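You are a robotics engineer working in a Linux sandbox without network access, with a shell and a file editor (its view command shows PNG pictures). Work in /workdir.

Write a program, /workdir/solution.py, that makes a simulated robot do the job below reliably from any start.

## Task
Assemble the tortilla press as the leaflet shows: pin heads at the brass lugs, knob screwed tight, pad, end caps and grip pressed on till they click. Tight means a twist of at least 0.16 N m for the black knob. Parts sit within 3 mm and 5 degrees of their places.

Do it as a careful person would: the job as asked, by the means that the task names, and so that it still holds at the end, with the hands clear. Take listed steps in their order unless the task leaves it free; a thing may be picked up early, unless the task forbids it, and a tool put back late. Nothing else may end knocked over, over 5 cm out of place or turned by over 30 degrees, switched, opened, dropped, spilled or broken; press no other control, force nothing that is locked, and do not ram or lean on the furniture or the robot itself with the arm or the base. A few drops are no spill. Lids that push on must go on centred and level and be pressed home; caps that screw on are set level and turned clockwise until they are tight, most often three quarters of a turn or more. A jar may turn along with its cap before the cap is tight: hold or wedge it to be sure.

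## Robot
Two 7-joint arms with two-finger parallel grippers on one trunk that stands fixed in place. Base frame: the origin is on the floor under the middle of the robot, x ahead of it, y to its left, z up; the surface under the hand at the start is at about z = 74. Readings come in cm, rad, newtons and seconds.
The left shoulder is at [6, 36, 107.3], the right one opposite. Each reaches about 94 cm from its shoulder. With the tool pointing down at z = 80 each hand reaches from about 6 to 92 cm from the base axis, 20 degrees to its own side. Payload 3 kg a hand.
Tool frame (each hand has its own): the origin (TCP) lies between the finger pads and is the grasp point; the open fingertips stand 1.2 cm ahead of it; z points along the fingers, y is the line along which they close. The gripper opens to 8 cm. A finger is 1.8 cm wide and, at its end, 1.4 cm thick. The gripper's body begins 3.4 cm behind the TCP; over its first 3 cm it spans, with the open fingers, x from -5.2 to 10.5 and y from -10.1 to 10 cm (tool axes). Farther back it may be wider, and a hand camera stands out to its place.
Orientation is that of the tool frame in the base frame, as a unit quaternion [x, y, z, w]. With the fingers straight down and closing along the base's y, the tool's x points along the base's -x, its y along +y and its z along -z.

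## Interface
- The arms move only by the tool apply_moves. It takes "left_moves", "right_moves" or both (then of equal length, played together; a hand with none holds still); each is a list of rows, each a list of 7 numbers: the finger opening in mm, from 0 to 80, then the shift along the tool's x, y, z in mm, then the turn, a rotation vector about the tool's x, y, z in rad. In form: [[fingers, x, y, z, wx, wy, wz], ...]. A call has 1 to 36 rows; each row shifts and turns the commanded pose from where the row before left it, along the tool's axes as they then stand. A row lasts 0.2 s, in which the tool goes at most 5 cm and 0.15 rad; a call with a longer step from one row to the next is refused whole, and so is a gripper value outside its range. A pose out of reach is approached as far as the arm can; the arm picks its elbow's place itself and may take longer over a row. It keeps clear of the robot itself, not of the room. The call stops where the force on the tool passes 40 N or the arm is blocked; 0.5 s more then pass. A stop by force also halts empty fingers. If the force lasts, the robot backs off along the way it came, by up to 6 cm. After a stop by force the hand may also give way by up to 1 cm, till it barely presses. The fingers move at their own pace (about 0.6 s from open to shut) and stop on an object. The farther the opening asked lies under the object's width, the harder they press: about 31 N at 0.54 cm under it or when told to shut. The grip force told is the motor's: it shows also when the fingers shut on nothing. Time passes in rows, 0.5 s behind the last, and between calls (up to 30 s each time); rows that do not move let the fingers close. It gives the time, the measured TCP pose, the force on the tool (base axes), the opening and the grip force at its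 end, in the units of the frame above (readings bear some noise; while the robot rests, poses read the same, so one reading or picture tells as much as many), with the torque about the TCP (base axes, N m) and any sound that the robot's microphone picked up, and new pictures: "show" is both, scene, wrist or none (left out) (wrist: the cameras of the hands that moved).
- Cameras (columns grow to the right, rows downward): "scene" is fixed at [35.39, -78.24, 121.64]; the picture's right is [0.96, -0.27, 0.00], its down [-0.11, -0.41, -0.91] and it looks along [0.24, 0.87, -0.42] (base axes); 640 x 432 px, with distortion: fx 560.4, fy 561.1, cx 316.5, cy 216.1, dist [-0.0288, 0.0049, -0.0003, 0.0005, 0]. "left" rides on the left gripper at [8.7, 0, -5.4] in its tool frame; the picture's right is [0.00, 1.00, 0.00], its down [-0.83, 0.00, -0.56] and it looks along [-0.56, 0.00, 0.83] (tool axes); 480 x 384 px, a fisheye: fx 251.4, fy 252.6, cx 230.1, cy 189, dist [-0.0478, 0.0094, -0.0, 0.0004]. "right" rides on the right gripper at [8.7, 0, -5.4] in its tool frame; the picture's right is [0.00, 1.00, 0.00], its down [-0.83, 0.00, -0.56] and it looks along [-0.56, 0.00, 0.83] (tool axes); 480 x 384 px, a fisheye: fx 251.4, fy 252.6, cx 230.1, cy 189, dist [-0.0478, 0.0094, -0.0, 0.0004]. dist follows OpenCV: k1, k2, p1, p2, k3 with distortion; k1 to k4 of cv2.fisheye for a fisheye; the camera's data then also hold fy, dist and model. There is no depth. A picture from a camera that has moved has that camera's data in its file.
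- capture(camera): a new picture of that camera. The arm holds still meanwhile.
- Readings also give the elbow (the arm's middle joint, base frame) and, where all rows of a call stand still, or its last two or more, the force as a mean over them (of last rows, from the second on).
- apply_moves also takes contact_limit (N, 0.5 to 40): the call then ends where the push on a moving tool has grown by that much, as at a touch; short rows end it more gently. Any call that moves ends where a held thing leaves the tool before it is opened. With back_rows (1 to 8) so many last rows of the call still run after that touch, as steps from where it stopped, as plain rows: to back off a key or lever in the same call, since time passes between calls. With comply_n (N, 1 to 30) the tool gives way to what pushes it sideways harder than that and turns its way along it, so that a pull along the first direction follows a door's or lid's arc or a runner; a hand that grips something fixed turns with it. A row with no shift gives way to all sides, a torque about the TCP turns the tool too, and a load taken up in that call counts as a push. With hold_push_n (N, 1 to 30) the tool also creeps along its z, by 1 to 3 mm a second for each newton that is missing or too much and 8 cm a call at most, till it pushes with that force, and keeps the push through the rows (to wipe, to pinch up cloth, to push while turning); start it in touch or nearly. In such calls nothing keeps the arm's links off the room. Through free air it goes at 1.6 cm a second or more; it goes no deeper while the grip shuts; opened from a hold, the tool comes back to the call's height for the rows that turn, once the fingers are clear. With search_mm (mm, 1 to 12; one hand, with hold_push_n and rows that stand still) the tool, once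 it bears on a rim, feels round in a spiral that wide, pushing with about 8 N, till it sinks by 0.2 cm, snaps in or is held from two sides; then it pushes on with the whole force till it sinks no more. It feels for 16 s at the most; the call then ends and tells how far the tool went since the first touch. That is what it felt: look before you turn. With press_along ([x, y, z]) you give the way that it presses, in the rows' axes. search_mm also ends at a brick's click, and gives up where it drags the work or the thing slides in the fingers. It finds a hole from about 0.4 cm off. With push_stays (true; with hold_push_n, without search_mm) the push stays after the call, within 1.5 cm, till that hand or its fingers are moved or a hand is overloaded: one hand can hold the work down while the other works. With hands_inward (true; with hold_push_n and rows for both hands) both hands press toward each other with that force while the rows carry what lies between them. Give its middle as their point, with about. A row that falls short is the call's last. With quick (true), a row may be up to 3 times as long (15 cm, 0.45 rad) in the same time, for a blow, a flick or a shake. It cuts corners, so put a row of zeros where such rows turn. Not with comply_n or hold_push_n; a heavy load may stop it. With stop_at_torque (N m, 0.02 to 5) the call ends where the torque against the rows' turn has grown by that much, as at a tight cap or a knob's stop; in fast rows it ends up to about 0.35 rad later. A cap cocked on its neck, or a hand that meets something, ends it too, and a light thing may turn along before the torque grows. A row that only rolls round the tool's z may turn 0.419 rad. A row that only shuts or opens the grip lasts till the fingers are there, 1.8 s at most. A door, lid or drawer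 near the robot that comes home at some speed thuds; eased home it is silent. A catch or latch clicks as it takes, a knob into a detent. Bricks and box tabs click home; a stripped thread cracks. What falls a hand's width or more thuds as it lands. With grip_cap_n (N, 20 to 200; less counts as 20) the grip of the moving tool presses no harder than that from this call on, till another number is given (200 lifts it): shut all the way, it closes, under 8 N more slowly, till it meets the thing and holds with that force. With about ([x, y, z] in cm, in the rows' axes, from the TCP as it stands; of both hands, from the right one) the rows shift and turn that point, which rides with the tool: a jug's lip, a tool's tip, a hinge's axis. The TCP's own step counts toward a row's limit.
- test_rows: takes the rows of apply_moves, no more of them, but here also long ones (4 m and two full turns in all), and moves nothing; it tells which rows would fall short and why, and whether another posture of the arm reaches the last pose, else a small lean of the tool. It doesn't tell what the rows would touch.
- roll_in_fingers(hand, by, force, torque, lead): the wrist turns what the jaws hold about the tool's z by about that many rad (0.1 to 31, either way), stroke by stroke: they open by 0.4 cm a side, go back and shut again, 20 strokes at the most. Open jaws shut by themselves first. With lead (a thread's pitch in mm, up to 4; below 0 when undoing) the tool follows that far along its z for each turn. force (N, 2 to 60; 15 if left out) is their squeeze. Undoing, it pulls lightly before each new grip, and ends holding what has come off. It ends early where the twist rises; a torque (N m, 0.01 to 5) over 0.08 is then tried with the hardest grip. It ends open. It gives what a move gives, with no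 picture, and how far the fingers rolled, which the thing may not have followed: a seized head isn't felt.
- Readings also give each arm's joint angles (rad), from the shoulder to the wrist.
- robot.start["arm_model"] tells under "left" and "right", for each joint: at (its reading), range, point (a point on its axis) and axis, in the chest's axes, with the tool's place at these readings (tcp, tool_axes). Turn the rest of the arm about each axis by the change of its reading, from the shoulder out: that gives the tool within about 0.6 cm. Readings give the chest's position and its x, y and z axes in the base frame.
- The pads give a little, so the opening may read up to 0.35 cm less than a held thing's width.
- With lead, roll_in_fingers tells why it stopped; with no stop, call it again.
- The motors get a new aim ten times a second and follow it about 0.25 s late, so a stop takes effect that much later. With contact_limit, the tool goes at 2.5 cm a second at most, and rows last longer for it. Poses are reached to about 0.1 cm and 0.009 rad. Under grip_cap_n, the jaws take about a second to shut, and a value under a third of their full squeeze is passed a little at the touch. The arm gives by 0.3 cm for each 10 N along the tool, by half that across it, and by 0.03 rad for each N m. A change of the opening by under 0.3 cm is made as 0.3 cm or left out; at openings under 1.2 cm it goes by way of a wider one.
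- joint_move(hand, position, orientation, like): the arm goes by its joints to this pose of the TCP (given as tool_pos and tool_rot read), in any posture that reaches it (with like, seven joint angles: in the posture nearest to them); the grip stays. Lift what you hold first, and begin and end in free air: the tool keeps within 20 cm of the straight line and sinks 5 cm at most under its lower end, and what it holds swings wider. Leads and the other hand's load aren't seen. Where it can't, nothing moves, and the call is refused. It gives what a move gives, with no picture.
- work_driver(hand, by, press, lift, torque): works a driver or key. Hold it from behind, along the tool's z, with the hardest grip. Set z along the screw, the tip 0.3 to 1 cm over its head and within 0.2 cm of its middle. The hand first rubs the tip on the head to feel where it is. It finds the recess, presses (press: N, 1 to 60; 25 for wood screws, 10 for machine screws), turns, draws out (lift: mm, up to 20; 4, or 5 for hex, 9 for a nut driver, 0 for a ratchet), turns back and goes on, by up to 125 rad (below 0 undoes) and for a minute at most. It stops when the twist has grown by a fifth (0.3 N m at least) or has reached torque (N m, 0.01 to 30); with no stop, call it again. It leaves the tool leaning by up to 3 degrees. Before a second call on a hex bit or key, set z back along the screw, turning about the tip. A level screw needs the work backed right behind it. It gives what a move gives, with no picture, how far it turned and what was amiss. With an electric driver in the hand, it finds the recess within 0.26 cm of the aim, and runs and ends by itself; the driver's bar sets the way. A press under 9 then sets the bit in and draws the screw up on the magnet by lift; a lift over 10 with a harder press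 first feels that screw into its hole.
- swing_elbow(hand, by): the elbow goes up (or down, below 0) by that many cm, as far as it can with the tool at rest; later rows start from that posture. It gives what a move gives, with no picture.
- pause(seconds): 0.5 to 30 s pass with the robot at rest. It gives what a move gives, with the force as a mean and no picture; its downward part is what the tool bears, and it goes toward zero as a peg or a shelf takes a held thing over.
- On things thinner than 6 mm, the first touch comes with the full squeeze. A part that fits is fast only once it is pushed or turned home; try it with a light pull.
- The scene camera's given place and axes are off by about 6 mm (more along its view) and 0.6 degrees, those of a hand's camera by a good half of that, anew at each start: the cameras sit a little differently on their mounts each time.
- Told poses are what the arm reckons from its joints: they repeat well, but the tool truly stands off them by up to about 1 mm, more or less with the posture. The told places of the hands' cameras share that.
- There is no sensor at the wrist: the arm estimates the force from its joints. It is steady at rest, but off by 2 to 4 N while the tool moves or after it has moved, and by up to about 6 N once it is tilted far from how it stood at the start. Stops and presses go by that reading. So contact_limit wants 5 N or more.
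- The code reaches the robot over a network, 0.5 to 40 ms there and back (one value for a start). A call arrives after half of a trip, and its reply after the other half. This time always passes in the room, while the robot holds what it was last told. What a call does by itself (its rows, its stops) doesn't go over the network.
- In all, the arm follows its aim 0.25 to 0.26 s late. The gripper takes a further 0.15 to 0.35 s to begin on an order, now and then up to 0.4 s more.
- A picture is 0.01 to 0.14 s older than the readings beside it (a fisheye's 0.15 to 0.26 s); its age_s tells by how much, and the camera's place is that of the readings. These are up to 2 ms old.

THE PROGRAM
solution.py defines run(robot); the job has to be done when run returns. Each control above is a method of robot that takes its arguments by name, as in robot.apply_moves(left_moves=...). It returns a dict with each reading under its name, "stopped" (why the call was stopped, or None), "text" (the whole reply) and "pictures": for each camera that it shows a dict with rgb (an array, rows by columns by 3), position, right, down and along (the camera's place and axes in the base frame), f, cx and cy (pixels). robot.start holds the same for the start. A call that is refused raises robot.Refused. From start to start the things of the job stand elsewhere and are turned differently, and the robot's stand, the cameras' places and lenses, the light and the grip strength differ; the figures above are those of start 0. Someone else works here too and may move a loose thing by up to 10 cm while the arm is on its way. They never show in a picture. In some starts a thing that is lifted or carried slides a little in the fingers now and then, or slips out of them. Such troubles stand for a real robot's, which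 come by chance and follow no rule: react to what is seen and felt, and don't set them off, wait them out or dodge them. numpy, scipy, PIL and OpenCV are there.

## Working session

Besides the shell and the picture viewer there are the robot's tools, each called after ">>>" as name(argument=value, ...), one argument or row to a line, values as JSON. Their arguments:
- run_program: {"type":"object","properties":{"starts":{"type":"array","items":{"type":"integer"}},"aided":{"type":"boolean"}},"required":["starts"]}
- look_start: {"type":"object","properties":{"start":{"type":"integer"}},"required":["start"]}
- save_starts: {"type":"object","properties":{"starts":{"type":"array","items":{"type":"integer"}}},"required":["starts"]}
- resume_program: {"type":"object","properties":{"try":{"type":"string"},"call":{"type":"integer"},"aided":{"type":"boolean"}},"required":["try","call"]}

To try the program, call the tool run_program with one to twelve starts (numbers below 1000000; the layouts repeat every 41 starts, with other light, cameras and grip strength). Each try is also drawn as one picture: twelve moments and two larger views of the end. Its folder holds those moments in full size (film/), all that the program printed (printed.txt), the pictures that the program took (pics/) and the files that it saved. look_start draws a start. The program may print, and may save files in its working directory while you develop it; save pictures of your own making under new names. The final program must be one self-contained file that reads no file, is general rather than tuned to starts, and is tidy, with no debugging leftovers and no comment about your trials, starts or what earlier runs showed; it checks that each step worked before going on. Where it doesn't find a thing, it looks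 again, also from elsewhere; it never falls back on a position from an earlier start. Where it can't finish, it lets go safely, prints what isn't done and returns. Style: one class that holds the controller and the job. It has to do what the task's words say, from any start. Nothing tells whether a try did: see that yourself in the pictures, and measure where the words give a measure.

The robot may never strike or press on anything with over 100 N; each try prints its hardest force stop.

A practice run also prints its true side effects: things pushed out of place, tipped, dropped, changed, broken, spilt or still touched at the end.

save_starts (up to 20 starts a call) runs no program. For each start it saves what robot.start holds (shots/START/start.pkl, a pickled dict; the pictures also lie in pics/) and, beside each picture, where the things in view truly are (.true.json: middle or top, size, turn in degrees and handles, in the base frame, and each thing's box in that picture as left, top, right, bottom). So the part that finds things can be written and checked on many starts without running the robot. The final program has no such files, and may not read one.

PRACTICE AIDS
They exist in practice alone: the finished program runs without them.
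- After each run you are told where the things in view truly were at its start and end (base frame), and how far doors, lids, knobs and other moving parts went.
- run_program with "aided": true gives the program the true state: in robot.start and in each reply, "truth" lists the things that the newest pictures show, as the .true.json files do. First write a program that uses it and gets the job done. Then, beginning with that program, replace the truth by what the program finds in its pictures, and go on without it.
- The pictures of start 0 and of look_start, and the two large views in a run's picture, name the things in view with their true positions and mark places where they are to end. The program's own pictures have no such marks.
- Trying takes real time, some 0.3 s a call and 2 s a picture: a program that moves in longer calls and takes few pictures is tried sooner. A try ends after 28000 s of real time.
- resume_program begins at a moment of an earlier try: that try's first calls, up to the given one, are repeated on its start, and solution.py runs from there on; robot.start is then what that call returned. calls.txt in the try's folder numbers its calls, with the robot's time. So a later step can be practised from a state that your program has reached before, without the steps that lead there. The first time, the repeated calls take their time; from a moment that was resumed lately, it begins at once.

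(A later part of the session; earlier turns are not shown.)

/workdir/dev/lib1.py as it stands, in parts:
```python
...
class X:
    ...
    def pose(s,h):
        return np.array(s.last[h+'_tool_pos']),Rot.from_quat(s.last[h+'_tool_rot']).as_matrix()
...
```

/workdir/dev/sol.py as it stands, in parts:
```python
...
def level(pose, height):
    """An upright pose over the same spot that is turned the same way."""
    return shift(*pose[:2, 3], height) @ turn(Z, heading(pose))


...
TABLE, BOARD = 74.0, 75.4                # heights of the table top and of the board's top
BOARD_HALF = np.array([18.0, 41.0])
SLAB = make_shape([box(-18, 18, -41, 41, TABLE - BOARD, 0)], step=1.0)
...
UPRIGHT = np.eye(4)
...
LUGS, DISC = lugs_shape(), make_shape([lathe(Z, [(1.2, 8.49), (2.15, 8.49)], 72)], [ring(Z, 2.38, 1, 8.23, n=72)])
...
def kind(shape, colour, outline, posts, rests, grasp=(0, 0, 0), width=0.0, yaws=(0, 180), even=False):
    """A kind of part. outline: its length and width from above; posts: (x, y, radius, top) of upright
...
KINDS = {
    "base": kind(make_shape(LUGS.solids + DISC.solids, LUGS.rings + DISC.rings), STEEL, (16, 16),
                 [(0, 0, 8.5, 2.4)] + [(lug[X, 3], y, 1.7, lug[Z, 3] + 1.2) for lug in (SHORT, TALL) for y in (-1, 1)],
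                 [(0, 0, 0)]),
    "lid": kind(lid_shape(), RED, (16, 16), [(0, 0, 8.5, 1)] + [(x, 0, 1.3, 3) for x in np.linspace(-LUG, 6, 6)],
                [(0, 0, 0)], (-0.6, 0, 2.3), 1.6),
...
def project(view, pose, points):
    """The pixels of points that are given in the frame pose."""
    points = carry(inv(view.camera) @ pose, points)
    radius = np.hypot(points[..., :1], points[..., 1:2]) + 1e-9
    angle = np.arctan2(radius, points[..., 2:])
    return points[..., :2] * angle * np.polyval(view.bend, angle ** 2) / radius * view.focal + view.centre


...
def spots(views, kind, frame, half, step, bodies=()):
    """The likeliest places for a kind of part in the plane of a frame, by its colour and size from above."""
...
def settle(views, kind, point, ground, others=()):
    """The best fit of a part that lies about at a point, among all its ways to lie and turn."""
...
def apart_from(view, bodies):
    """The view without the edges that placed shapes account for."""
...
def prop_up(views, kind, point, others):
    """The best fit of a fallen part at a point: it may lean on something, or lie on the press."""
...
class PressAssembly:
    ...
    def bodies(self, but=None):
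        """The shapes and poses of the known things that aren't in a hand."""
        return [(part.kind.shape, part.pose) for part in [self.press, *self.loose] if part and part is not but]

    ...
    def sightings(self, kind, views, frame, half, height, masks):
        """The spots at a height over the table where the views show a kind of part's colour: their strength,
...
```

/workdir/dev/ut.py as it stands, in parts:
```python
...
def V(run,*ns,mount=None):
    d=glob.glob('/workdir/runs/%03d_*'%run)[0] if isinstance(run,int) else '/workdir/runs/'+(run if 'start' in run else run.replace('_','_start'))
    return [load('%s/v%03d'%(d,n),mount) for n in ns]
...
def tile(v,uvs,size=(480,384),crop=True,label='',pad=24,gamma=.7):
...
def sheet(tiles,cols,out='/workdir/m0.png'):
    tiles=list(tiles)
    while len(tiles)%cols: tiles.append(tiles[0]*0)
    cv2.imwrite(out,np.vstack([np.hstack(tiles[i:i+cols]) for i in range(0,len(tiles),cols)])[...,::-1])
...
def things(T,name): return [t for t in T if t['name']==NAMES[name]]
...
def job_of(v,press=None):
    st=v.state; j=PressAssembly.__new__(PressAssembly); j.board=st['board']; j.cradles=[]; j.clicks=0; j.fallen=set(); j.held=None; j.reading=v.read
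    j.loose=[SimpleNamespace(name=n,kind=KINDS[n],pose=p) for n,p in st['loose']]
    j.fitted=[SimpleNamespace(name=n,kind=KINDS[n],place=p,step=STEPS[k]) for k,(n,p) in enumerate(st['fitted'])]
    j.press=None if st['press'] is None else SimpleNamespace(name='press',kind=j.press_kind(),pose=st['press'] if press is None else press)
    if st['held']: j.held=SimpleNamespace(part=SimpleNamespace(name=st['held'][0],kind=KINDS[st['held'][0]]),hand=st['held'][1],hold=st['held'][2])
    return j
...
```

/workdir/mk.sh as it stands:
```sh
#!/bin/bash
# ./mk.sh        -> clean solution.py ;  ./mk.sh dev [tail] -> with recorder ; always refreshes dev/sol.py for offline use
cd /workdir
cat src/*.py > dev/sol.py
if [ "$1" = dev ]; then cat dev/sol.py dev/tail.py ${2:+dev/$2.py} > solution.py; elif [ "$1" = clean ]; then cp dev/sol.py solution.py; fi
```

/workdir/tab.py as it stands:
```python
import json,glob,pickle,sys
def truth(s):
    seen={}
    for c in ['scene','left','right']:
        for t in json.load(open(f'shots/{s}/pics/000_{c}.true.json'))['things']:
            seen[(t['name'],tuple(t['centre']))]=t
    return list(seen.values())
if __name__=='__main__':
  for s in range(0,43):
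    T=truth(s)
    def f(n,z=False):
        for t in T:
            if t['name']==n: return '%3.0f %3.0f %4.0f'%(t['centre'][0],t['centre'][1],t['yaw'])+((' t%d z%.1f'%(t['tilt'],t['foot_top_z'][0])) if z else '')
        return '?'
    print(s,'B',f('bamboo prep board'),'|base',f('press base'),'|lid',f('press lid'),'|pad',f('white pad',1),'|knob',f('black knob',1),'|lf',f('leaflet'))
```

```bash
cd /workdir && sed -n 186,330p runs/046_start36/log.txt | cut -c1-190
```

```text
   press ['v046'] share 0.68 at [60.59  3.03] -22.3 err [-0.01  0.03  0.  ] dyaw -0.3 tilt 0
   .245 r apply {'contact_limit': 9} at [53.09 12.47 80.19] F [-0.6, -0.3, 0.6] op 1.73
   hold v047 share 0.44 [ 0.    0.02  0.3  -0.26 -0.53  0.09] err [ 0.21  0.58 -0.37] dyaw 13.8 tilt 92
   press ['v046', 'v047'] share 0.62 at [60.59  3.03] -22.3 err [-0.01  0.03  0.  ] dyaw -0.3 tilt 0
  !! SETBACK the cap keeps missing its pin
 short_by 1.34
> recover @249
 > put_down @249
  .251 r joint t 477 elbow [ 29. -27. 129.] q3 0.01 at [ 68.37 -10.62  88.82] F [-1.8, -0.4, 0.2] op 1.73
  hold v048 share 0.51 [ 0.01  0.01  0.28 -0.18 -0.08  0.07] err [ 0.23  0.57 -0.41] dyaw 86.2 tilt 92
  .254 r apply {'contact_limit': 6} at [ 68.36 -10.44  76.78] F [-0.7, 1.4, 0.8] op 1.73
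  fingers r 2.6 2.63
  .256 r apply {'contact_limit': 7} at [ 68.31 -10.49  80.3 ] F [0.3, 0.8, 0.5] op 2.63
 > locate press @256
  .258 r joint t 490 elbow [ -8. -24. 134.] q3 0.41 at [ 35.97 -39.01 102.96] F [0.3, 1.9, 2.6] op 2.63
  .261 l joint t 495 elbow [ 24.  25. 132.] q3 -0.00 at [60.59  3.   91.54] F [-0.2, -1.1, -1.1] op 7.96
  .265 l joint t 502 elbow [ 24.  26. 132.] q3 0.04 at [60.59  3.03 91.55] F [-0.3, -0.4, -1.4] op 7.96
  find press v050 | share 0.66 at [60.67  2.96 75.4 ] h -22 up 1.00 err [ 0.07 -0.04  0.01] dyaw -0.3 tilt 0
 measure lid ['v049', 'v050'] share 0.68 misfit [ 0.06 -0.05  0.   -0.   -0.   -0.14] err [ 0.07 -0.07  0.  ] dyaw -0.4 tilt 0
 press ['v049', 'v050'] share 0.69 at [60.64  3.02] -22.3 err [0.04 0.02 0.01] dyaw -0.3 tilt 0
> do_step 2 cap @267
 > locate cap @267
  .269 l joint t 513 elbow [ -8.  24. 134.] q3 0.41 at [ 36.02  38.99 103.04] F [0.3, -1.0, -1.3] op 7.96
  .272 r joint t 518 elbow [ 29. -27. 129.] q3 0.02 at [ 68.3  -10.54  88.49] F [0.3, 0.8, 0.8] op 7.99
  .276 r joint t 525 elbow [ 30. -31. 129.] q3 0.32 at [ 68.27 -10.62  88.51] F [0.7, -1.2, 1.4] op 7.99
  find cap v052 | share 0.70 at [ 67.38 -10.77  76.2 ] h -120 up 1.00 err [-0.03  0.02 -0.  ] dyaw 90.1 tilt 90
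 > pick right cap @278
  .280 r joint t 533 elbow [ 28. -27. 129.] q3 0.01 at [ 67.49 -10.62  88.53] F [1.3, -0.2, 1.1] op 3.17
  track cap ['v053'] share 0.72 err [-0.07 -0.03 -0.  ] dyaw 89.6 tilt 90
  .284 r apply {'contact_limit': 9} at [ 67.38 -10.71  76.93] F [0.6, 0.4, 2.3] op 3.17
  fingers r 0.0 1.73
 > line_up cap @286
  .288 r joint t 544 elbow [ 25. -23. 130.] q3 0.01 at [60.19  0.02 88.39] F [-2.4, 0.7, 0.2] op 0.0 stopped (right hand): the held thing left the tool; the commanded pose is now the measure
  !! SETBACK a part slipped out of the fingers
fingers r 0.9 1.01
.290 r apply {'contact_limit': 7} at [60.36 -0.36 91.92] F [0.1, 0.4, 1.6] op 1.01
> recover @290
 > locate press @290
  .292 r joint t 552 elbow [ -8. -24. 134.] q3 0.41 at [ 35.97 -38.98 102.97] F [1.0, 0.9, 0.8] op 1.01
  .295 l joint t 556 elbow [ 24.  25. 132.] q3 -0.00 at [60.6   2.96 91.5 ] F [0.1, -1.7, -0.9] op 7.96
  .299 l joint t 564 elbow [ 24.  25. 132.] q3 0.04 at [60.66  3.06 91.53] F [1.0, -1.3, -2.8] op 7.96
  find press v055 | share 0.66 at [60.67  2.97 75.4 ] h -22 up 1.00 err [ 0.07 -0.03  0.01] dyaw -0.4 tilt 0
 measure lid ['v054', 'v055'] share 0.69 misfit [ 0.06 -0.04 -0.   -0.   -0.   -0.1 ] err [ 0.08 -0.06  0.  ] dyaw -0.5 tilt 0
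 press ['v054', 'v055'] share 0.69 at [60.65  3.02] -22.4 err [0.05 0.02 0.01] dyaw -0.4 tilt 0
> do_step 2 cap @301
 > locate cap @301
  .303 l joint t 574 elbow [ -8.  24. 134.] q3 0.41 at [ 36.01  39.03 103.02] F [0.5, -0.9, -0.6] op 7.96
  .306 r joint t 580 elbow [ 25. -23. 130.] q3 0.02 at [60.14 -0.06 88.44] F [0.2, 0.1, 2.3] op 7.99
  .310 r joint t 586 elbow [ 27. -26. 130.] q3 0.29 at [60.1  -0.09 88.49] F [-2.1, -0.1, 1.1] op 7.99
  find cap v057
  > survey @312
   .314 r joint t 602 elbow [ -8. -24. 134.] q3 0.41 at [ 36.02 -38.96 103.04] F [0.6, 0.3, 1.2] op 7.99
   .317 l joint t 606 elbow [ 20.  28. 136.] q3 0.01 at [56.16  6.3  94.38] F [-1.3, -0.8, -1.0] op 7.96
   .321 l joint t 610 elbow [ 16.  35. 138.] q3 -0.17 at [56.11 32.39 94.39] F [-0.6, -0.8, -0.2] op 7.96
   .325 l joint t 615 elbow [ -8.  24. 134.] q3 0.41 at [ 36.    38.97 102.98] F [-0.4, -1.7, -1.4] op 7.96
   .328 r joint t 618 elbow [ 18. -32. 138.] q3 -0.04 at [ 56.28 -18.63  94.32] F [0.8, 0.8, 2.1] op 7.99
   find press v060 | share 0.57 at [60.69  2.97 75.4 ] h -22 up 1.00 err [ 0.09 -0.03  0.  ] dyaw -0.3 tilt 0
   find lever v060
   find grip v060 | share 0.79 at [ 73.43 -24.95  76.7 ] h -0 up 1.00 err [-0.06 -0.05 -0.  ] dyaw -0.2 tilt 90
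   find knob v060 | share 0.70 at [57.5  31.74 75.4 ] h 40 up 1.00 err [-0.   -0.06 -0.01] dyaw -29.8 tilt 0
   find pad v060 | share 0.69 at [50.36 15.01 75.4 ] h -69 up 1.00 err [ 0.06 -0.09  0.  ] dyaw 0.6 tilt 0
   find pin v060 | share 0.51 at [ 59.99 -20.13  77.  ] h 90 up 1.00 err [-0.1  -0.01  0.  ] dyaw 179.9 tilt 90
   find cap v060 | share 0.57 at [ 75.08 -17.08  76.2 ] h -98 up 1.00 err [-0.12 -0.09  0.  ] dyaw 82.9 tilt 90 | share 0.51 at [55.39  1.05 79.67] h 80 up -0.00 err [-0.01  0.05  0.15] dyaw
   .332 r joint t 639 elbow [ -8. -24. 134.] q3 0.41 at [ 35.99 -38.99 103.  ] F [0.4, 0.4, 0.4] op 7.99
   .335 l joint t 643 elbow [ 27.  26. 130.] q3 -0.01 at [68.23  6.36 94.43] F [0.7, -0.8, -1.6] op 7.96
   .339 l joint t 647 elbow [ 25.  35. 134.] q3 0.00 at [68.08 32.44 94.44] F [-0.1, 0.8, -1.5] op 7.96
   .343 l joint t 653 elbow [ -8.  24. 134.] q3 0.41 at [ 36.02  38.99 102.96] F [0.5, -0.2, -1.8] op 7.96
   .346 r joint t 657 elbow [ 26. -31. 133.] q3 0.02 at [ 68.24 -18.56  94.41] F [-1.0, 1.4, 1.6] op 7.99
   find press v063 | share 0.63 at [60.68  2.96 75.4 ] h -22 up 1.00 err [ 0.08 -0.04  0.  ] dyaw -0.3 tilt 0
   find lever v063 | share 0.63 at [ 66.74 -31.93  76.2 ] h 0 up 1.00 err [-0.06  0.07 -0.  ] dyaw 0.2 tilt 90
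   find grip v063 | share 0.80 at [ 73.42 -24.93  76.7 ] h 0 up 1.00 err [-0.06 -0.03 -0.  ] dyaw 0.1 tilt 90
   find knob v063 | share 0.73 at [57.52 31.74 75.4 ] h 60 up 1.00 err [ 0.02 -0.06 -0.01] dyaw -10.1 tilt 0
   find pad v063 | share 0.69 at [50.36 15.01 75.4 ] h -69 up 1.00 err [ 0.06 -0.09  0.  ] dyaw 0.6 tilt 0
   find pin v063 | share 0.54 at [ 60.07 -20.1   77.  ] h -270 up 1.00 err [-0.05  0.03 -0.  ] dyaw -179.5 tilt 90
   find cap v063 | share 0.67 at [ 75.09 -17.05  76.2 ] h -95 up 1.00 err [-0.11 -0.06 -0.  ] dyaw 85.8 tilt 90
   .350 r joint t 680 elbow [ -8. -24. 134.] q3 0.41 at [ 36.02 -39.01 103.02] F [0.4, 1.0, 1.3] op 7.99
   .353 l joint t 685 elbow [ 22.  23. 133.] q3 -0.38 at [62.19  6.3  94.41] F [-0.3, -1.8, -1.8] op 7.96
   .357 l joint t 690 elbow [ 20.  35. 137.] q3 -0.08 at [62.1  32.4  94.43] F [-0.6, -1.1, -0.5] op 7.96
   .361 l joint t 696 elbow [ -8.  24. 134.] q3 0.41 at [ 35.98  38.96 102.99] F [-0.3, -2.2, -1.1] op 7.96
   .364 r joint t 700 elbow [ 22. -31. 136.] q3 0.01 at [ 62.25 -18.62  94.37] F [-1.1, -1.5, 1.7] op 7.99
   find press v066 | share 0.66 at [60.66  2.94 75.4 ] h -22 up 1.00 err [ 0.06 -0.06  0.  ] dyaw -0.1 tilt 0
   find lever v066 | share 0.60 at [ 66.71 -31.91  76.2 ] h 0 up 1.00 err [-0.09  0.09 -0.  ] dyaw 0.4 tilt 90
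   find grip v066 | share 0.82 at [ 73.44 -24.93  76.7 ] h 0 up 1.00 err [-0.04 -0.03 -0.  ] dyaw 0.3 tilt 90
   find knob v066 | share 0.77 at [57.5  31.77 75.4 ] h -240 up 1.00 err [-0.   -0.03 -0.01] dyaw 50.0 tilt 0
   find pad v066 | share 0.69 at [50.36 15.01 75.4 ] h -69 up 1.00 err [ 0.06 -0.09  0.  ] dyaw 0.6 tilt 0
   find pin v066 | share 0.53 at [ 60.09 -20.1   77.  ] h -270 up 1.00 err [-0.02  0.03 -0.  ] dyaw -179.7 tilt 90
   find cap v066 | share 0.68 at [ 75.13 -17.04  76.2 ] h -94 up 1.00 err [-0.08 -0.05 -0.  ] dyaw 86.9 tilt 90
   .368 r joint t 724 elbow [ -8. -24. 134.] q3 0.41 at [ 36.02 -39.02 103.  ] F [-1.5, 1.0, -0.2] op 7.99
   .371 l joint t 728 elbow [ 24.  27. 133.] q3 0.02 at [62.24  6.28 94.37] F [0.8, -1.1, -1.6] op 7.96
   .375 l joint t 732 elbow [ 20.  35. 137.] q3 -0.01 at [62.08 32.43 94.42] F [0.0, -0.6, -2.1] op 7.96
   .379 l joint t 737 elbow [ -8.  24. 134.] q3 0.42 at [ 36.01  38.98 103.02] F [-0.4, 0.0, -0.6] op 7.96
   .382 r joint t 742 elbow [ 21. -30. 135.] q3 -0.17 at [ 62.27 -18.62  94.41] F [-0.9, 0.3, 0.3] op 7.99
   find press v069 | share 0.66 at [60.66  2.94 75.4 ] h -22 up 1.00 err [ 0.06 -0.06  0.  ] dyaw -0.1 tilt 0
   find lever v069 | share 0.60 at [ 66.7  -31.91  76.2 ] h 0 up 1.00 err [-0.1   0.09 -0.  ] dyaw 0.4 tilt 90
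   find grip v069 | share 0.82 at [ 73.44 -24.93  76.7 ] h 0 up 1.00 err [-0.04 -0.03 -0.  ] dyaw 0.3 tilt 90
   find knob v069 | share 0.77 at [57.5  31.77 75.4 ] h -240 up 1.00 err [-0.   -0.03 -0.01] dyaw 50.0 tilt 0
   find pad v069 | share 0.71 at [50.38 15.01 75.4 ] h -69 up 1.00 err [ 0.08 -0.09 -0.  ] dyaw 1.4 tilt 0
   find pin v069 | share 0.57 at [ 60.06 -20.06  77.  ] h -270 up 1.00 err [-0.05  0.07 -0.  ] dyaw -179.5 tilt 90
   find cap v069 | share 0.67 at [ 75.1 -17.   76.2] h -265 up 1.00 err [-0.11  0.01 -0.  ] dyaw -83.6 tilt 90
  !! SETBACK the cap had to be searched for
> recover @384
 > survey @384
  .386 r joint t 767 elbow [ -8. -24. 134.] q3 0.41 at [ 35.95 -39.04 102.98] F [-1.1, 1.2, 1.4] op 7.99
  .389 l joint t 771 elbow [ 20.  28. 136.] q3 0.02 at [56.19  6.32 94.37] F [0.3, -0.4, -0.5] op 7.96
  .393 l joint t 775 elbow [ 16.  35. 139.] q3 -0.16 at [56.14 32.42 94.48] F [-0.6, -0.9, -1.7] op 7.96
  .397 l joint t 780 elbow [ -8.  24. 134.] q3 0.41 at [ 35.99  39.03 103.  ] F [0.2, -0.7, -1.5] op 7.96
  .400 r joint t 784 elbow [ 17. -32. 138.] q3 -0.05 at [ 56.21 -18.71  94.41] F [-0.3, 0.3, 0.2] op 7.99
  .404 r joint t 790 elbow [ -8. -24. 134.] q3 0.41 at [ 35.99 -39.04 102.98] F [-0.1, 0.4, 0.5] op 7.99
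  .407 l joint t 794 elbow [ 27.  26. 130.] q3 0.00 at [68.19  6.33 94.42] F [-0.1, -0.5, -0.9] op 7.96
  .411 l joint t 798 elbow [ 25.  35. 134.] q3 0.00 at [68.07 32.4  94.46] F [0.8, -1.6, -1.5] op 7.96
  .415 l joint t 804 elbow [ -8.  24. 134.] q3 0.42 at [ 36.02  39.02 102.97] F [-0.8, -1.1, -1.0] op 7.96
  .418 r joint t 808 elbow [ 26. -31. 133.] q3 0.01 at [ 68.29 -18.6   94.39] F [-0.2, 1.1, 0.0] op 7.99
  .422 r joint t 813 elbow [ -8. -24. 134.] q3 0.41 at [ 36.   -39.04 103.02] F [-1.1, 2.2, -0.2] op 7.99
  .425 l joint t 818 elbow [ 22.  23. 133.] q3 -0.38 at [62.2   6.27 94.43] F [-0.3, 0.0, -2.3] op 7.96
  .429 l joint t 822 elbow [ 20.  35. 137.] q3 -0.09 at [62.06 32.36 94.36] F [-0.1, -1.3, -0.3] op 7.96
  .433 l joint t 828 elbow [ -8.  24. 134.] q3 0.41 at [ 35.93  38.98 103.04] F [-0.5, 0.0, -1.3] op 7.96
  .436 r joint t 832 elbow [ 22. -31. 135.] q3 0.01 at [ 62.28 -18.63  94.42] F [-1.3, 0.5, 1.2] op 7.99
  .440 r joint t 838 elbow [ -8. -24. 134.] q3 0.41 at [ 36.01 -39.03 103.01] F [1.3, 2.1, 1.8] op 7.99
  .443 l joint t 842 elbow [ 24.  27. 133.] q3 0.02 at [62.24  6.32 94.38] F [-0.5, -0.9, -1.4] op 7.96
  .447 l joint t 847 elbow [ 20.  35. 137.] q3 0.01 at [62.17 32.19 94.43] F [-0.3, -0.6, -1.6] op 7.96
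  .451 l joint t 852 elbow [ -8.  24. 134.] q3 0.41 at [ 35.98  39.   103.03] F [-1.9, 0.1, -1.7] op 7.96
  .454 r joint t 857 elbow [ 22. -30. 135.] q3 -0.16 at [ 62.29 -18.63  94.38] F [-0.5, -0.4, 2.5] op 7.99
  find press v081 | share 0.66 at [60.64  2.95 75.4 ] h -22 up 1.00 err [ 0.04 -0.05  0.01] dyaw -0.2 tilt 0
  find lever v081 | share 0.59 at [ 66.67 -31.91  76.2 ] h 0 up 1.00 err [-0.13  0.09 -0.  ] dyaw 0.5 tilt 90
  find grip v081 | share 0.82 at [ 73.45 -24.93  76.7 ] h 0 up 1.00 err [-0.03 -0.03 -0.  ] dyaw 0.3 tilt 90
  find knob v081 | share 0.78 at [57.51 31.75 75.4 ] h -140 up 1.00 err [ 0.01 -0.05 -0.01] dyaw 150.0 tilt 0
  find pad v081 | share 0.75 at [50.37 14.96 75.4 ] h -250 up 1.00 err [ 0.07 -0.14 -0.  ] dyaw -179.5 tilt 0
  find pin v081 | share 0.59 at [ 60.06 -20.04  77.  ] h -270 up 1.00 err [-0.06  0.09 -0.  ] dyaw -179.6 tilt 90
  find cap v081 | share 0.68 at [ 75.1  -16.99  76.2 ] h -265 up 1.00 err [-0.1   0.02 -0.  ] dyaw -84.3 tilt 90
 > locate press @456
  .458 r joint t 882 elbow [ -8. -24. 134.] q3 0.41 at [ 35.97 -39.   102.97] F [0.9, 1.6, 1.3] op 7.99
  .461 l joint t 887 elbow [ 24.  25. 132.] q3 -0.00 at [60.64  2.92 91.51] F [-0.4, 0.1, -2.4] op 7.96
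  .465 l joint t 894 elbow [ 24.  25. 132.] q3 0.04 at [60.67  2.94 91.51] F [-0.6, 0.7, -0.7] op 7.96
  find press v083 | share 0.66 at [60.66  2.98 75.4 ] h -22 up 1.00 err [ 0.06 -0.02  0.01] dyaw -0.3 tilt 0
 measure lid ['v082', 'v083'] share 0.69 misfit [ 0.07 -0.05  0.   -0.   -0.   -0.11] err [ 0.07 -0.05  0.  ] dyaw -0.5 tilt 0
 press ['v082', 'v083'] share 0.67 at [60.63  3.04] -22.4 err [0.03 0.04 0.01] dyaw -0.4 tilt 0
> do_step 2 cap @467
 > locate cap @467
  .469 l joint t 905 elbow [ -8.  24. 134.] q3 0.41 at [ 36.04  38.97 102.96] F [-0.4, -0.8, -2.3] op 7.96
  .472 r joint t 910 elbow [ 32. -29. 125.] q3 0.03 at [ 75.12 -16.97  88.44] F [1.1, 0.8, 0.7] op 7.99
  .476 r joint t 917 elbow [ 31. -25. 125.] q3 -0.32 at [ 75.09 -16.96  88.48] F [0.5, 0.9, 0.9] op 7.99
  find cap v085 | share 0.76 at [ 75.15 -17.    76.2 ] h -89 up 1.00 err [-0.05 -0.01 -0.  ] dyaw 92.5 tilt 90
 > pick right cap @478
  .480 r joint t 927 elbow [ 32. -29. 125.] q3 0.02 at [ 75.13 -16.82  88.45] F [-0.1, -0.3, 0.8] op 3.17
  track cap ['v086'] share 0.74 err [-0.06 -0.04 -0.  ] dyaw 91.3 tilt 90
```

```bash
cd /workdir && ./py - <<'E'
from ut import *
ns=[56,57,58,59,60,137,140,143,146,149,150,151]
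vs=V('046_start36',*ns)
T=[]
for v in vs:
    p=np.array([54.2,3.3,79.5]) if int(v.name[1:])>100 else np.array([55.4,1.05,79.6])
    uv=project(v,UPRIGHT,p[None]+np.array([[-3,-3,0],[3,3,0],[3,-3,0],[-3,3,0]]))
    T.append(tile(v,[uv],size=(400,320)))
sheet(T,4)
E
```

```text
(no output)
```

View /workdir/m0.png

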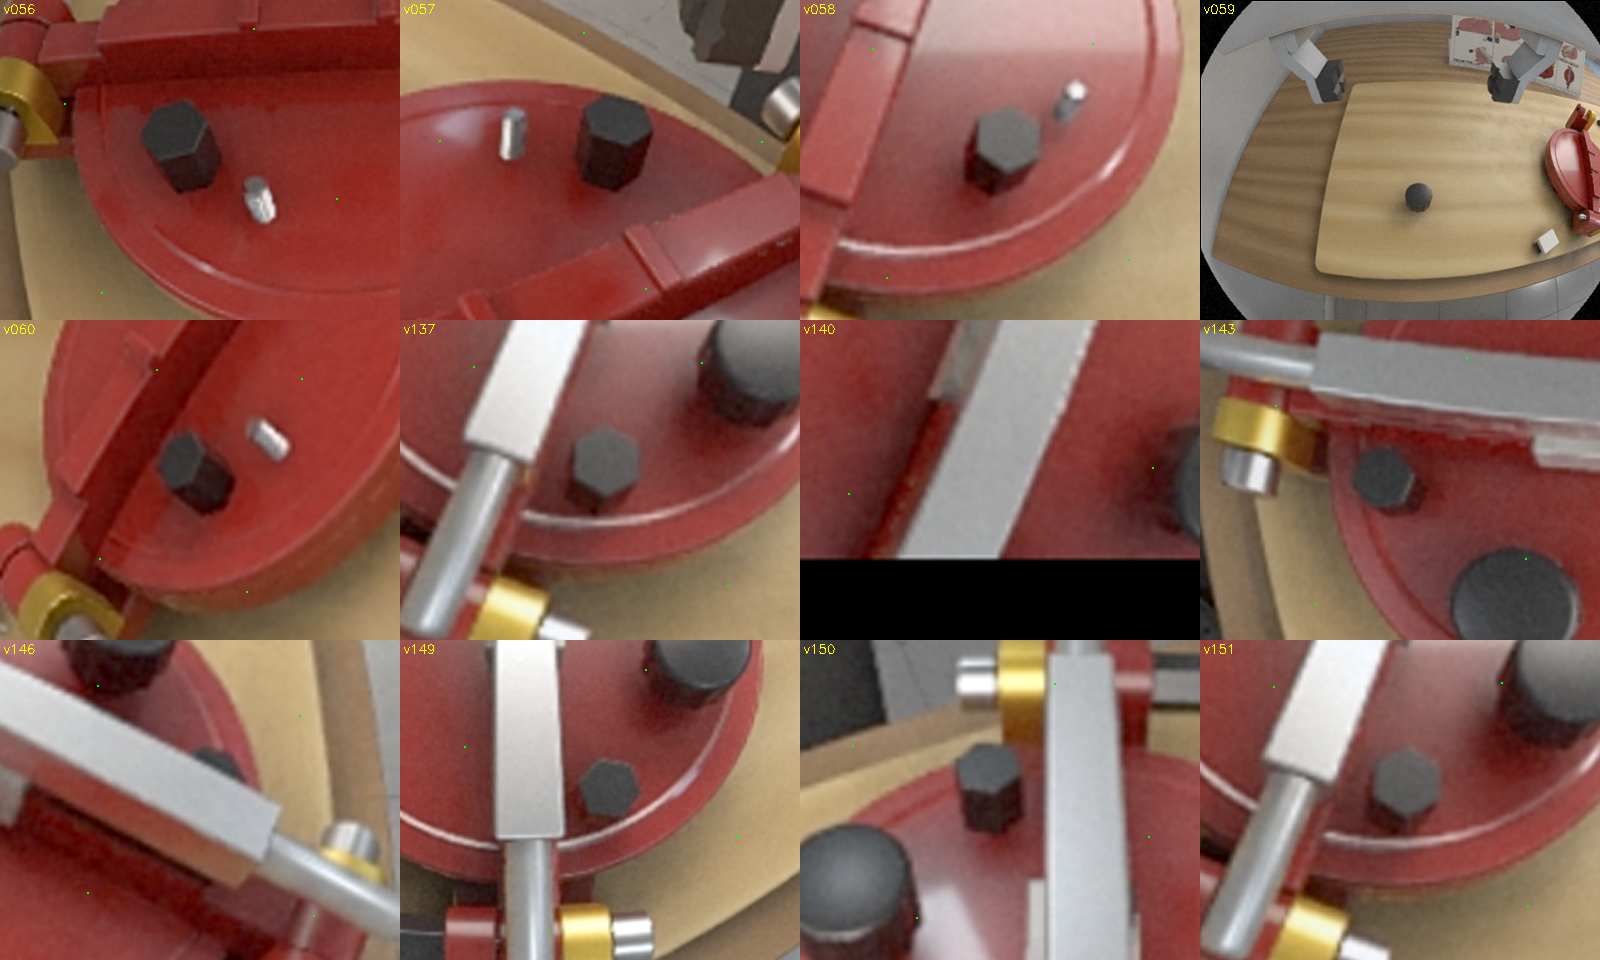

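```bash
cd /workdir && ./mk.sh lib; cat > dev/t_lidcap.py <<'E'
from ut import *
kind_=KINDS['cap']
for ns,frame,half in (((56,57),None,(14,14)),((58,59,60),'b',None),((58,59,60,61,62,63),'b',None),((137,138,139),'b',None),((137,138,139,140,141,142,143,144,145),'b',None),((149,150),'p',(14,14))):
    vs=V('046_start36',*ns); j=job_of(vs[-1]); j.fallen={'cap'}
    j.loose=[p for p in j.loose if p.name!='cap']
    tr=[t['centre'] for t in things(vs[0].truth,'cap')]
    fr=j.board if frame=='b' else j.press.pose; hf=BOARD_HALF+10 if frame=='b' else half
    others=j.bodies()
    views=[apart_from(v,[(SLAB,j.board),*others]) for v in vs]
    masks=[(LUGS,j.press.pose),*others[1:]]+[(p.kind.shape,j.press.pose@p.place) for p in j.fitted[1:]]
    print(ns,'truth',tr)
    f=level(fr,BOARD+3+.8)
    for s,p in spots(views,kind_,f,hf,.25,masks)[:6]: print('   spot %.2f'%s,p)
    for s,p,near in islice(j.sightings(kind_,views,fr,hf,BOARD+3,masks),4):
        a=settle(near,kind_,p,BOARD,others); b=prop_up(near,kind_,p,others); c=settle(near,kind_,p,BOARD+3.4,others)
        print('  sight %.2f'%s,p,[v.name for v in near],'board %.2f prop %.2f ends %.2f'%(a.share,b.share,b.ends),b.pose[:3,3],'lid %.2f ends %.2f'%(c.share,c.ends),c.pose[:3,3])
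E
./py dev/t_lidcap.py
```

```text
(56, 57) truth [[55.4, 1.0, 79.5], [75.2, -17.0, 76.2]]
   spot 1.19 [47.65 -4.87 79.2 ]
   spot 0.96 [55.52  1.08 79.2 ]
   spot 0.37 [46.79  5.5  79.2 ]
   spot 0.29 [78.18 10.11 79.2 ]
   spot 0.23 [54.35  4.81 79.2 ]
   spot 0.21 [66.57  1.65 79.2 ]
  sight 1.19 [47.65 -4.87 79.2 ] ['v056', 'v057'] board 0.23 prop 0.30 ends 0.02 [48.75 -5.63 78.1 ] lid 0.23 ends 0.17 [47.82 -6.2  79.6 ]
  sight 0.96 [55.52  1.08 79.2 ] ['v056', 'v057'] board 0.00 prop 0.35 ends 0.45 [55.29  1.14 79.54] lid 0.41 ends 0.16 [55.39  1.09 79.7 ]
(58, 59, 60) truth [[55.4, 1.0, 79.5], [75.2, -17.0, 76.2]]
   spot 1.06 [ 71.51 -17.36  79.2 ]
   spot 0.74 [55.19  1.33 79.2 ]
   spot 0.52 [53.42  9.33 79.2 ]
   spot 0.50 [ 58.6 -47.4  79.2]
   spot 0.46 [87.17  9.19 79.2 ]
   spot 0.46 [87.45  0.94 79.2 ]
  sight 1.06 [ 71.51 -17.36  79.2 ] ['v060'] board 0.57 prop 0.50 ends 0.37 [ 72.41 -17.17  78.47] lid 0.39 ends 0.25 [ 71.01 -17.5   79.6 ]
  sight 0.74 [55.19  1.33 79.2 ] ['v058'] board 0.00 prop 0.44 ends 0.40 [55.39  1.04 79.65] lid 0.51 ends 0.48 [55.37  1.06 79.7 ]
  sight 0.52 [53.42  9.33 79.2 ] ['v058', 'v059'] board 0.28 prop 0.33 ends 0.02 [52.38  8.71 76.13] lid 0.05 ends 0.00 [51.84  7.98 79.6 ]
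  sight 0.50 [ 58.6 -47.4  79.2] ['v060'] board 0.29 prop 0.34 ends 0.25 [ 58.77 -48.05  79.6 ] lid 0.33 ends 0.25 [ 58.76 -48.02  79.6 ]
(58, 59, 60, 61, 62, 63) truth [[55.4, 1.0, 79.5], [75.2, -17.0, 76.2]]
   spot 0.78 [55.45  1.09 79.2 ]
   spot 0.67 [ 72.75 -17.11  79.2 ]
   spot 0.60 [67.2  -0.38 79.2 ]
   spot 0.51 [53.42  9.33 79.2 ]
   spot 0.50 [ 58.6 -47.4  79.2]
   spot 0.44 [50.94  3.32 79.2 ]
  sight 0.78 [55.45  1.09 79.2 ] ['v058'] board 0.00 prop 0.44 ends 0.40 [55.39  1.04 79.65] lid 0.51 ends 0.48 [55.37  1.06 79.7 ]
  sight 0.67 [ 72.75 -17.11  79.2 ] ['v063', 'v060'] board 0.67 prop 0.43 ends 0.41 [ 74.17 -17.08  76.28] lid 0.30 ends 0.17 [ 72.85 -17.1   79.6 ]
  sight 0.60 [67.2  -0.38 79.2 ] ['v061', 'v058'] board 0.00 prop 0.15 ends 0.11 [66.47  0.32 79.61] lid 0.18 ends 0.11 [66.24  0.48 79.6 ]
  sight 0.51 [53.42  9.33 79.2 ] ['v058', 'v059'] board 0.26 prop 0.32 ends 0.02 [52.21  8.62 76.17] lid 0.12 ends 0.12 [52.12  7.83 79.7 ]
(137, 138, 139) truth [[54.2, 3.3, 79.5], [52.2, 9.9, 79.1]]
   spot 0.82 [53.42  9.58 79.2 ]
   spot 0.58 [65.7   0.12 79.2 ]
   spot 0.50 [ 58.6 -47.4  79.2]
   spot 0.46 [87.42  9.19 79.2 ]
   spot 0.45 [87.45  0.94 79.2 ]
   spot 0.40 [54.44  4.08 79.2 ]
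  sight 0.82 [53.42  9.58 79.2 ] ['v137', 'v138'] board 0.22 prop 0.35 ends 0.25 [52.64  9.05 76.49] lid 0.24 ends 0.23 [52.02  9.88 79.7 ]
  sight 0.58 [65.7   0.12 79.2 ] ['v137', 'v138'] board 0.00 prop 0.21 ends 0.21 [66.39 -0.91 79.67] lid 0.23 ends 0.05 [65.53 -0.29 79.6 ]
  sight 0.50 [ 58.6 -47.4  79.2] ['v139'] board 0.31 prop 0.33 ends 0.26 [ 58.74 -48.04  79.6 ] lid 0.34 ends 0.26 [ 58.73 -48.02  79.6 ]
  sight 0.40 [54.44  4.08 79.2 ] ['v137'] board 0.00 prop 0.00 ends 0.00 [55.81  5.29 79.57] lid 0.46 ends 0.46 [54.2   3.26 79.7 ]
(137, 138, 139, 140, 141, 142, 143, 144, 145) truth [[54.2, 3.3, 79.5], [52.2, 9.9, 79.1]]
   spot 0.68 [67.7  -0.38 79.2 ]
   spot 0.63 [43.2   0.55 79.2 ]
   spot 0.52 [ 38.5  -14.72  79.2 ]
   spot 0.50 [ 58.6 -47.4  79.2]
   spot 0.49 [53.42  9.58 79.2 ]
   spot 0.45 [47.38 21.81 79.2 ]
  sight 0.68 [67.7  -0.38 79.2 ] ['v143', 'v140'] board 0.00 prop 0.09 ends 0.00 [69.14 -1.72 78.55] lid 0.14 ends 0.10 [68.62 -1.66 79.6 ]
  sight 0.50 [ 58.6 -47.4  79.2] ['v139'] board 0.31 prop 0.33 ends 0.26 [ 58.74 -48.04  79.6 ] lid 0.34 ends 0.26 [ 58.73 -48.02  79.6 ]
  sight 0.49 [53.42  9.58 79.2 ] ['v137', 'v143'] board 0.04 prop 0.00 ends 0.00 [52.52  8.53 76.28] lid 0.22 ends 0.29 [52.26  9.7  79.6 ]
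  sight 0.45 [47.38 21.81 79.2 ] ['v138', 'v144'] board 0.24 prop 0.29 ends 0.31 [46.54 22.47 78.68] lid 0.27 ends 0.18 [46.44 22.5  79.7 ]
(149, 150) truth [[54.2, 3.3, 79.5], [52.2, 9.9, 79.1]]
   spot 0.97 [53.44  9.23 79.2 ]
   spot 0.97 [44.9   1.16 79.2 ]
   spot 0.87 [54.5   3.36 79.2 ]
   spot 0.46 [55.61  0.19 79.2 ]
   spot 0.44 [67.48  1.98 79.2 ]
   spot 0.43 [66.54 -0.89 79.2 ]
  sight 0.97 [53.44  9.23 79.2 ] ['v149', 'v150'] board 0.07 prop 0.34 ends 0.38 [52.22  9.78 79.54] lid 0.30 ends 0.33 [52.26  9.73 79.6 ]
  sight 0.97 [44.9   1.16 79.2 ] ['v150'] board 0.19 prop 0.34 ends 0.31 [46.43  1.15 76.51] lid 0.19 ends 0.05 [44.48  1.42 79.7 ]
  sight 0.87 [54.5   3.36 79.2 ] ['v149', 'v150'] board 0.00 prop 0.34 ends 0.47 [54.15  3.05 79.47] lid 0.54 ends 0.55 [54.26  3.22 79.7 ]
  sight 0.46 [55.61  0.19 79.2 ] ['v149', 'v150'] board 0.00 prop 0.15 ends 0.16 [57.29 -0.85 78.5 ] lid 0.11 ends 0.00 [56.1  -0.16 79.7 ]
```

```bash
cd /workdir && cat mk.sh; ls dev; cat dev/ed.py
```

```text
#!/bin/bash
# ./mk.sh        -> clean solution.py ;  ./mk.sh dev [tail] -> with recorder ; always refreshes dev/sol.py for offline use
cd /workdir
cat src/*.py > dev/sol.py
if [ "$1" = dev ]; then cat dev/sol.py dev/tail.py ${2:+dev/$2.py} > solution.py; elif [ "$1" = clean ]; then cp dev/sol.py solution.py; fi
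_t.py
cal.py
cal32.pkl
check.py
d_job_old.txt
dims.py
ed.py
feas.py
g.py
lib0.py
lib1.py
m1.py
m2.py
m3.py
m4.py
measure.py
mont.py
pads.pkl
pads.py
q1.py
q2.py
q3.py
q4.py
q5.py
shapes.py
sol.py
t1.py
t2.py
t3.py
t4.py
t5.py
t6.py
t_5034.py
t_cal.py
t_cap.py
t_cramp.py
t_ends.py
t_find.py
t_find2.py
t_hold.py
t_hole.py
t_ik.py
t_lever.py
t_lever2.py
t_lever3.py
t_lidcap.py
t_moved.py
t_onpad.py
t_pin.py
t_play.py
t_press.py
t_roll.py
t_show.py
t_survey.py
t_tmp.py
t_trk.py
t_trk2.py
tail.py
ut.py
vis.py
x1.py
x_cap.py
x_drop.py
x_drop1.py
x_lever.py
x_off.py
x_roll.py
x_roll2.py
x_two.py
def edit(p, *pairs):
    p='/workdir/src/'+{'a':'a_geometry','b':'b_seeing','c':'c_planning','d':'d_job'}[p]+'.py'
    s=open(p).read()
    for a,b in pairs:
        if isinstance(a,tuple):
            assert s.count(a[0])==1,(s.count(a[0]),a[0])
            i=s.index(a[0]); j=s.index(a[1],i); s=s[:i]+b+s[j:]
        else:
            assert s.count(a)==1,(s.count(a),a); s=s.replace(a,b)
    open(p,'w').write(s)
```

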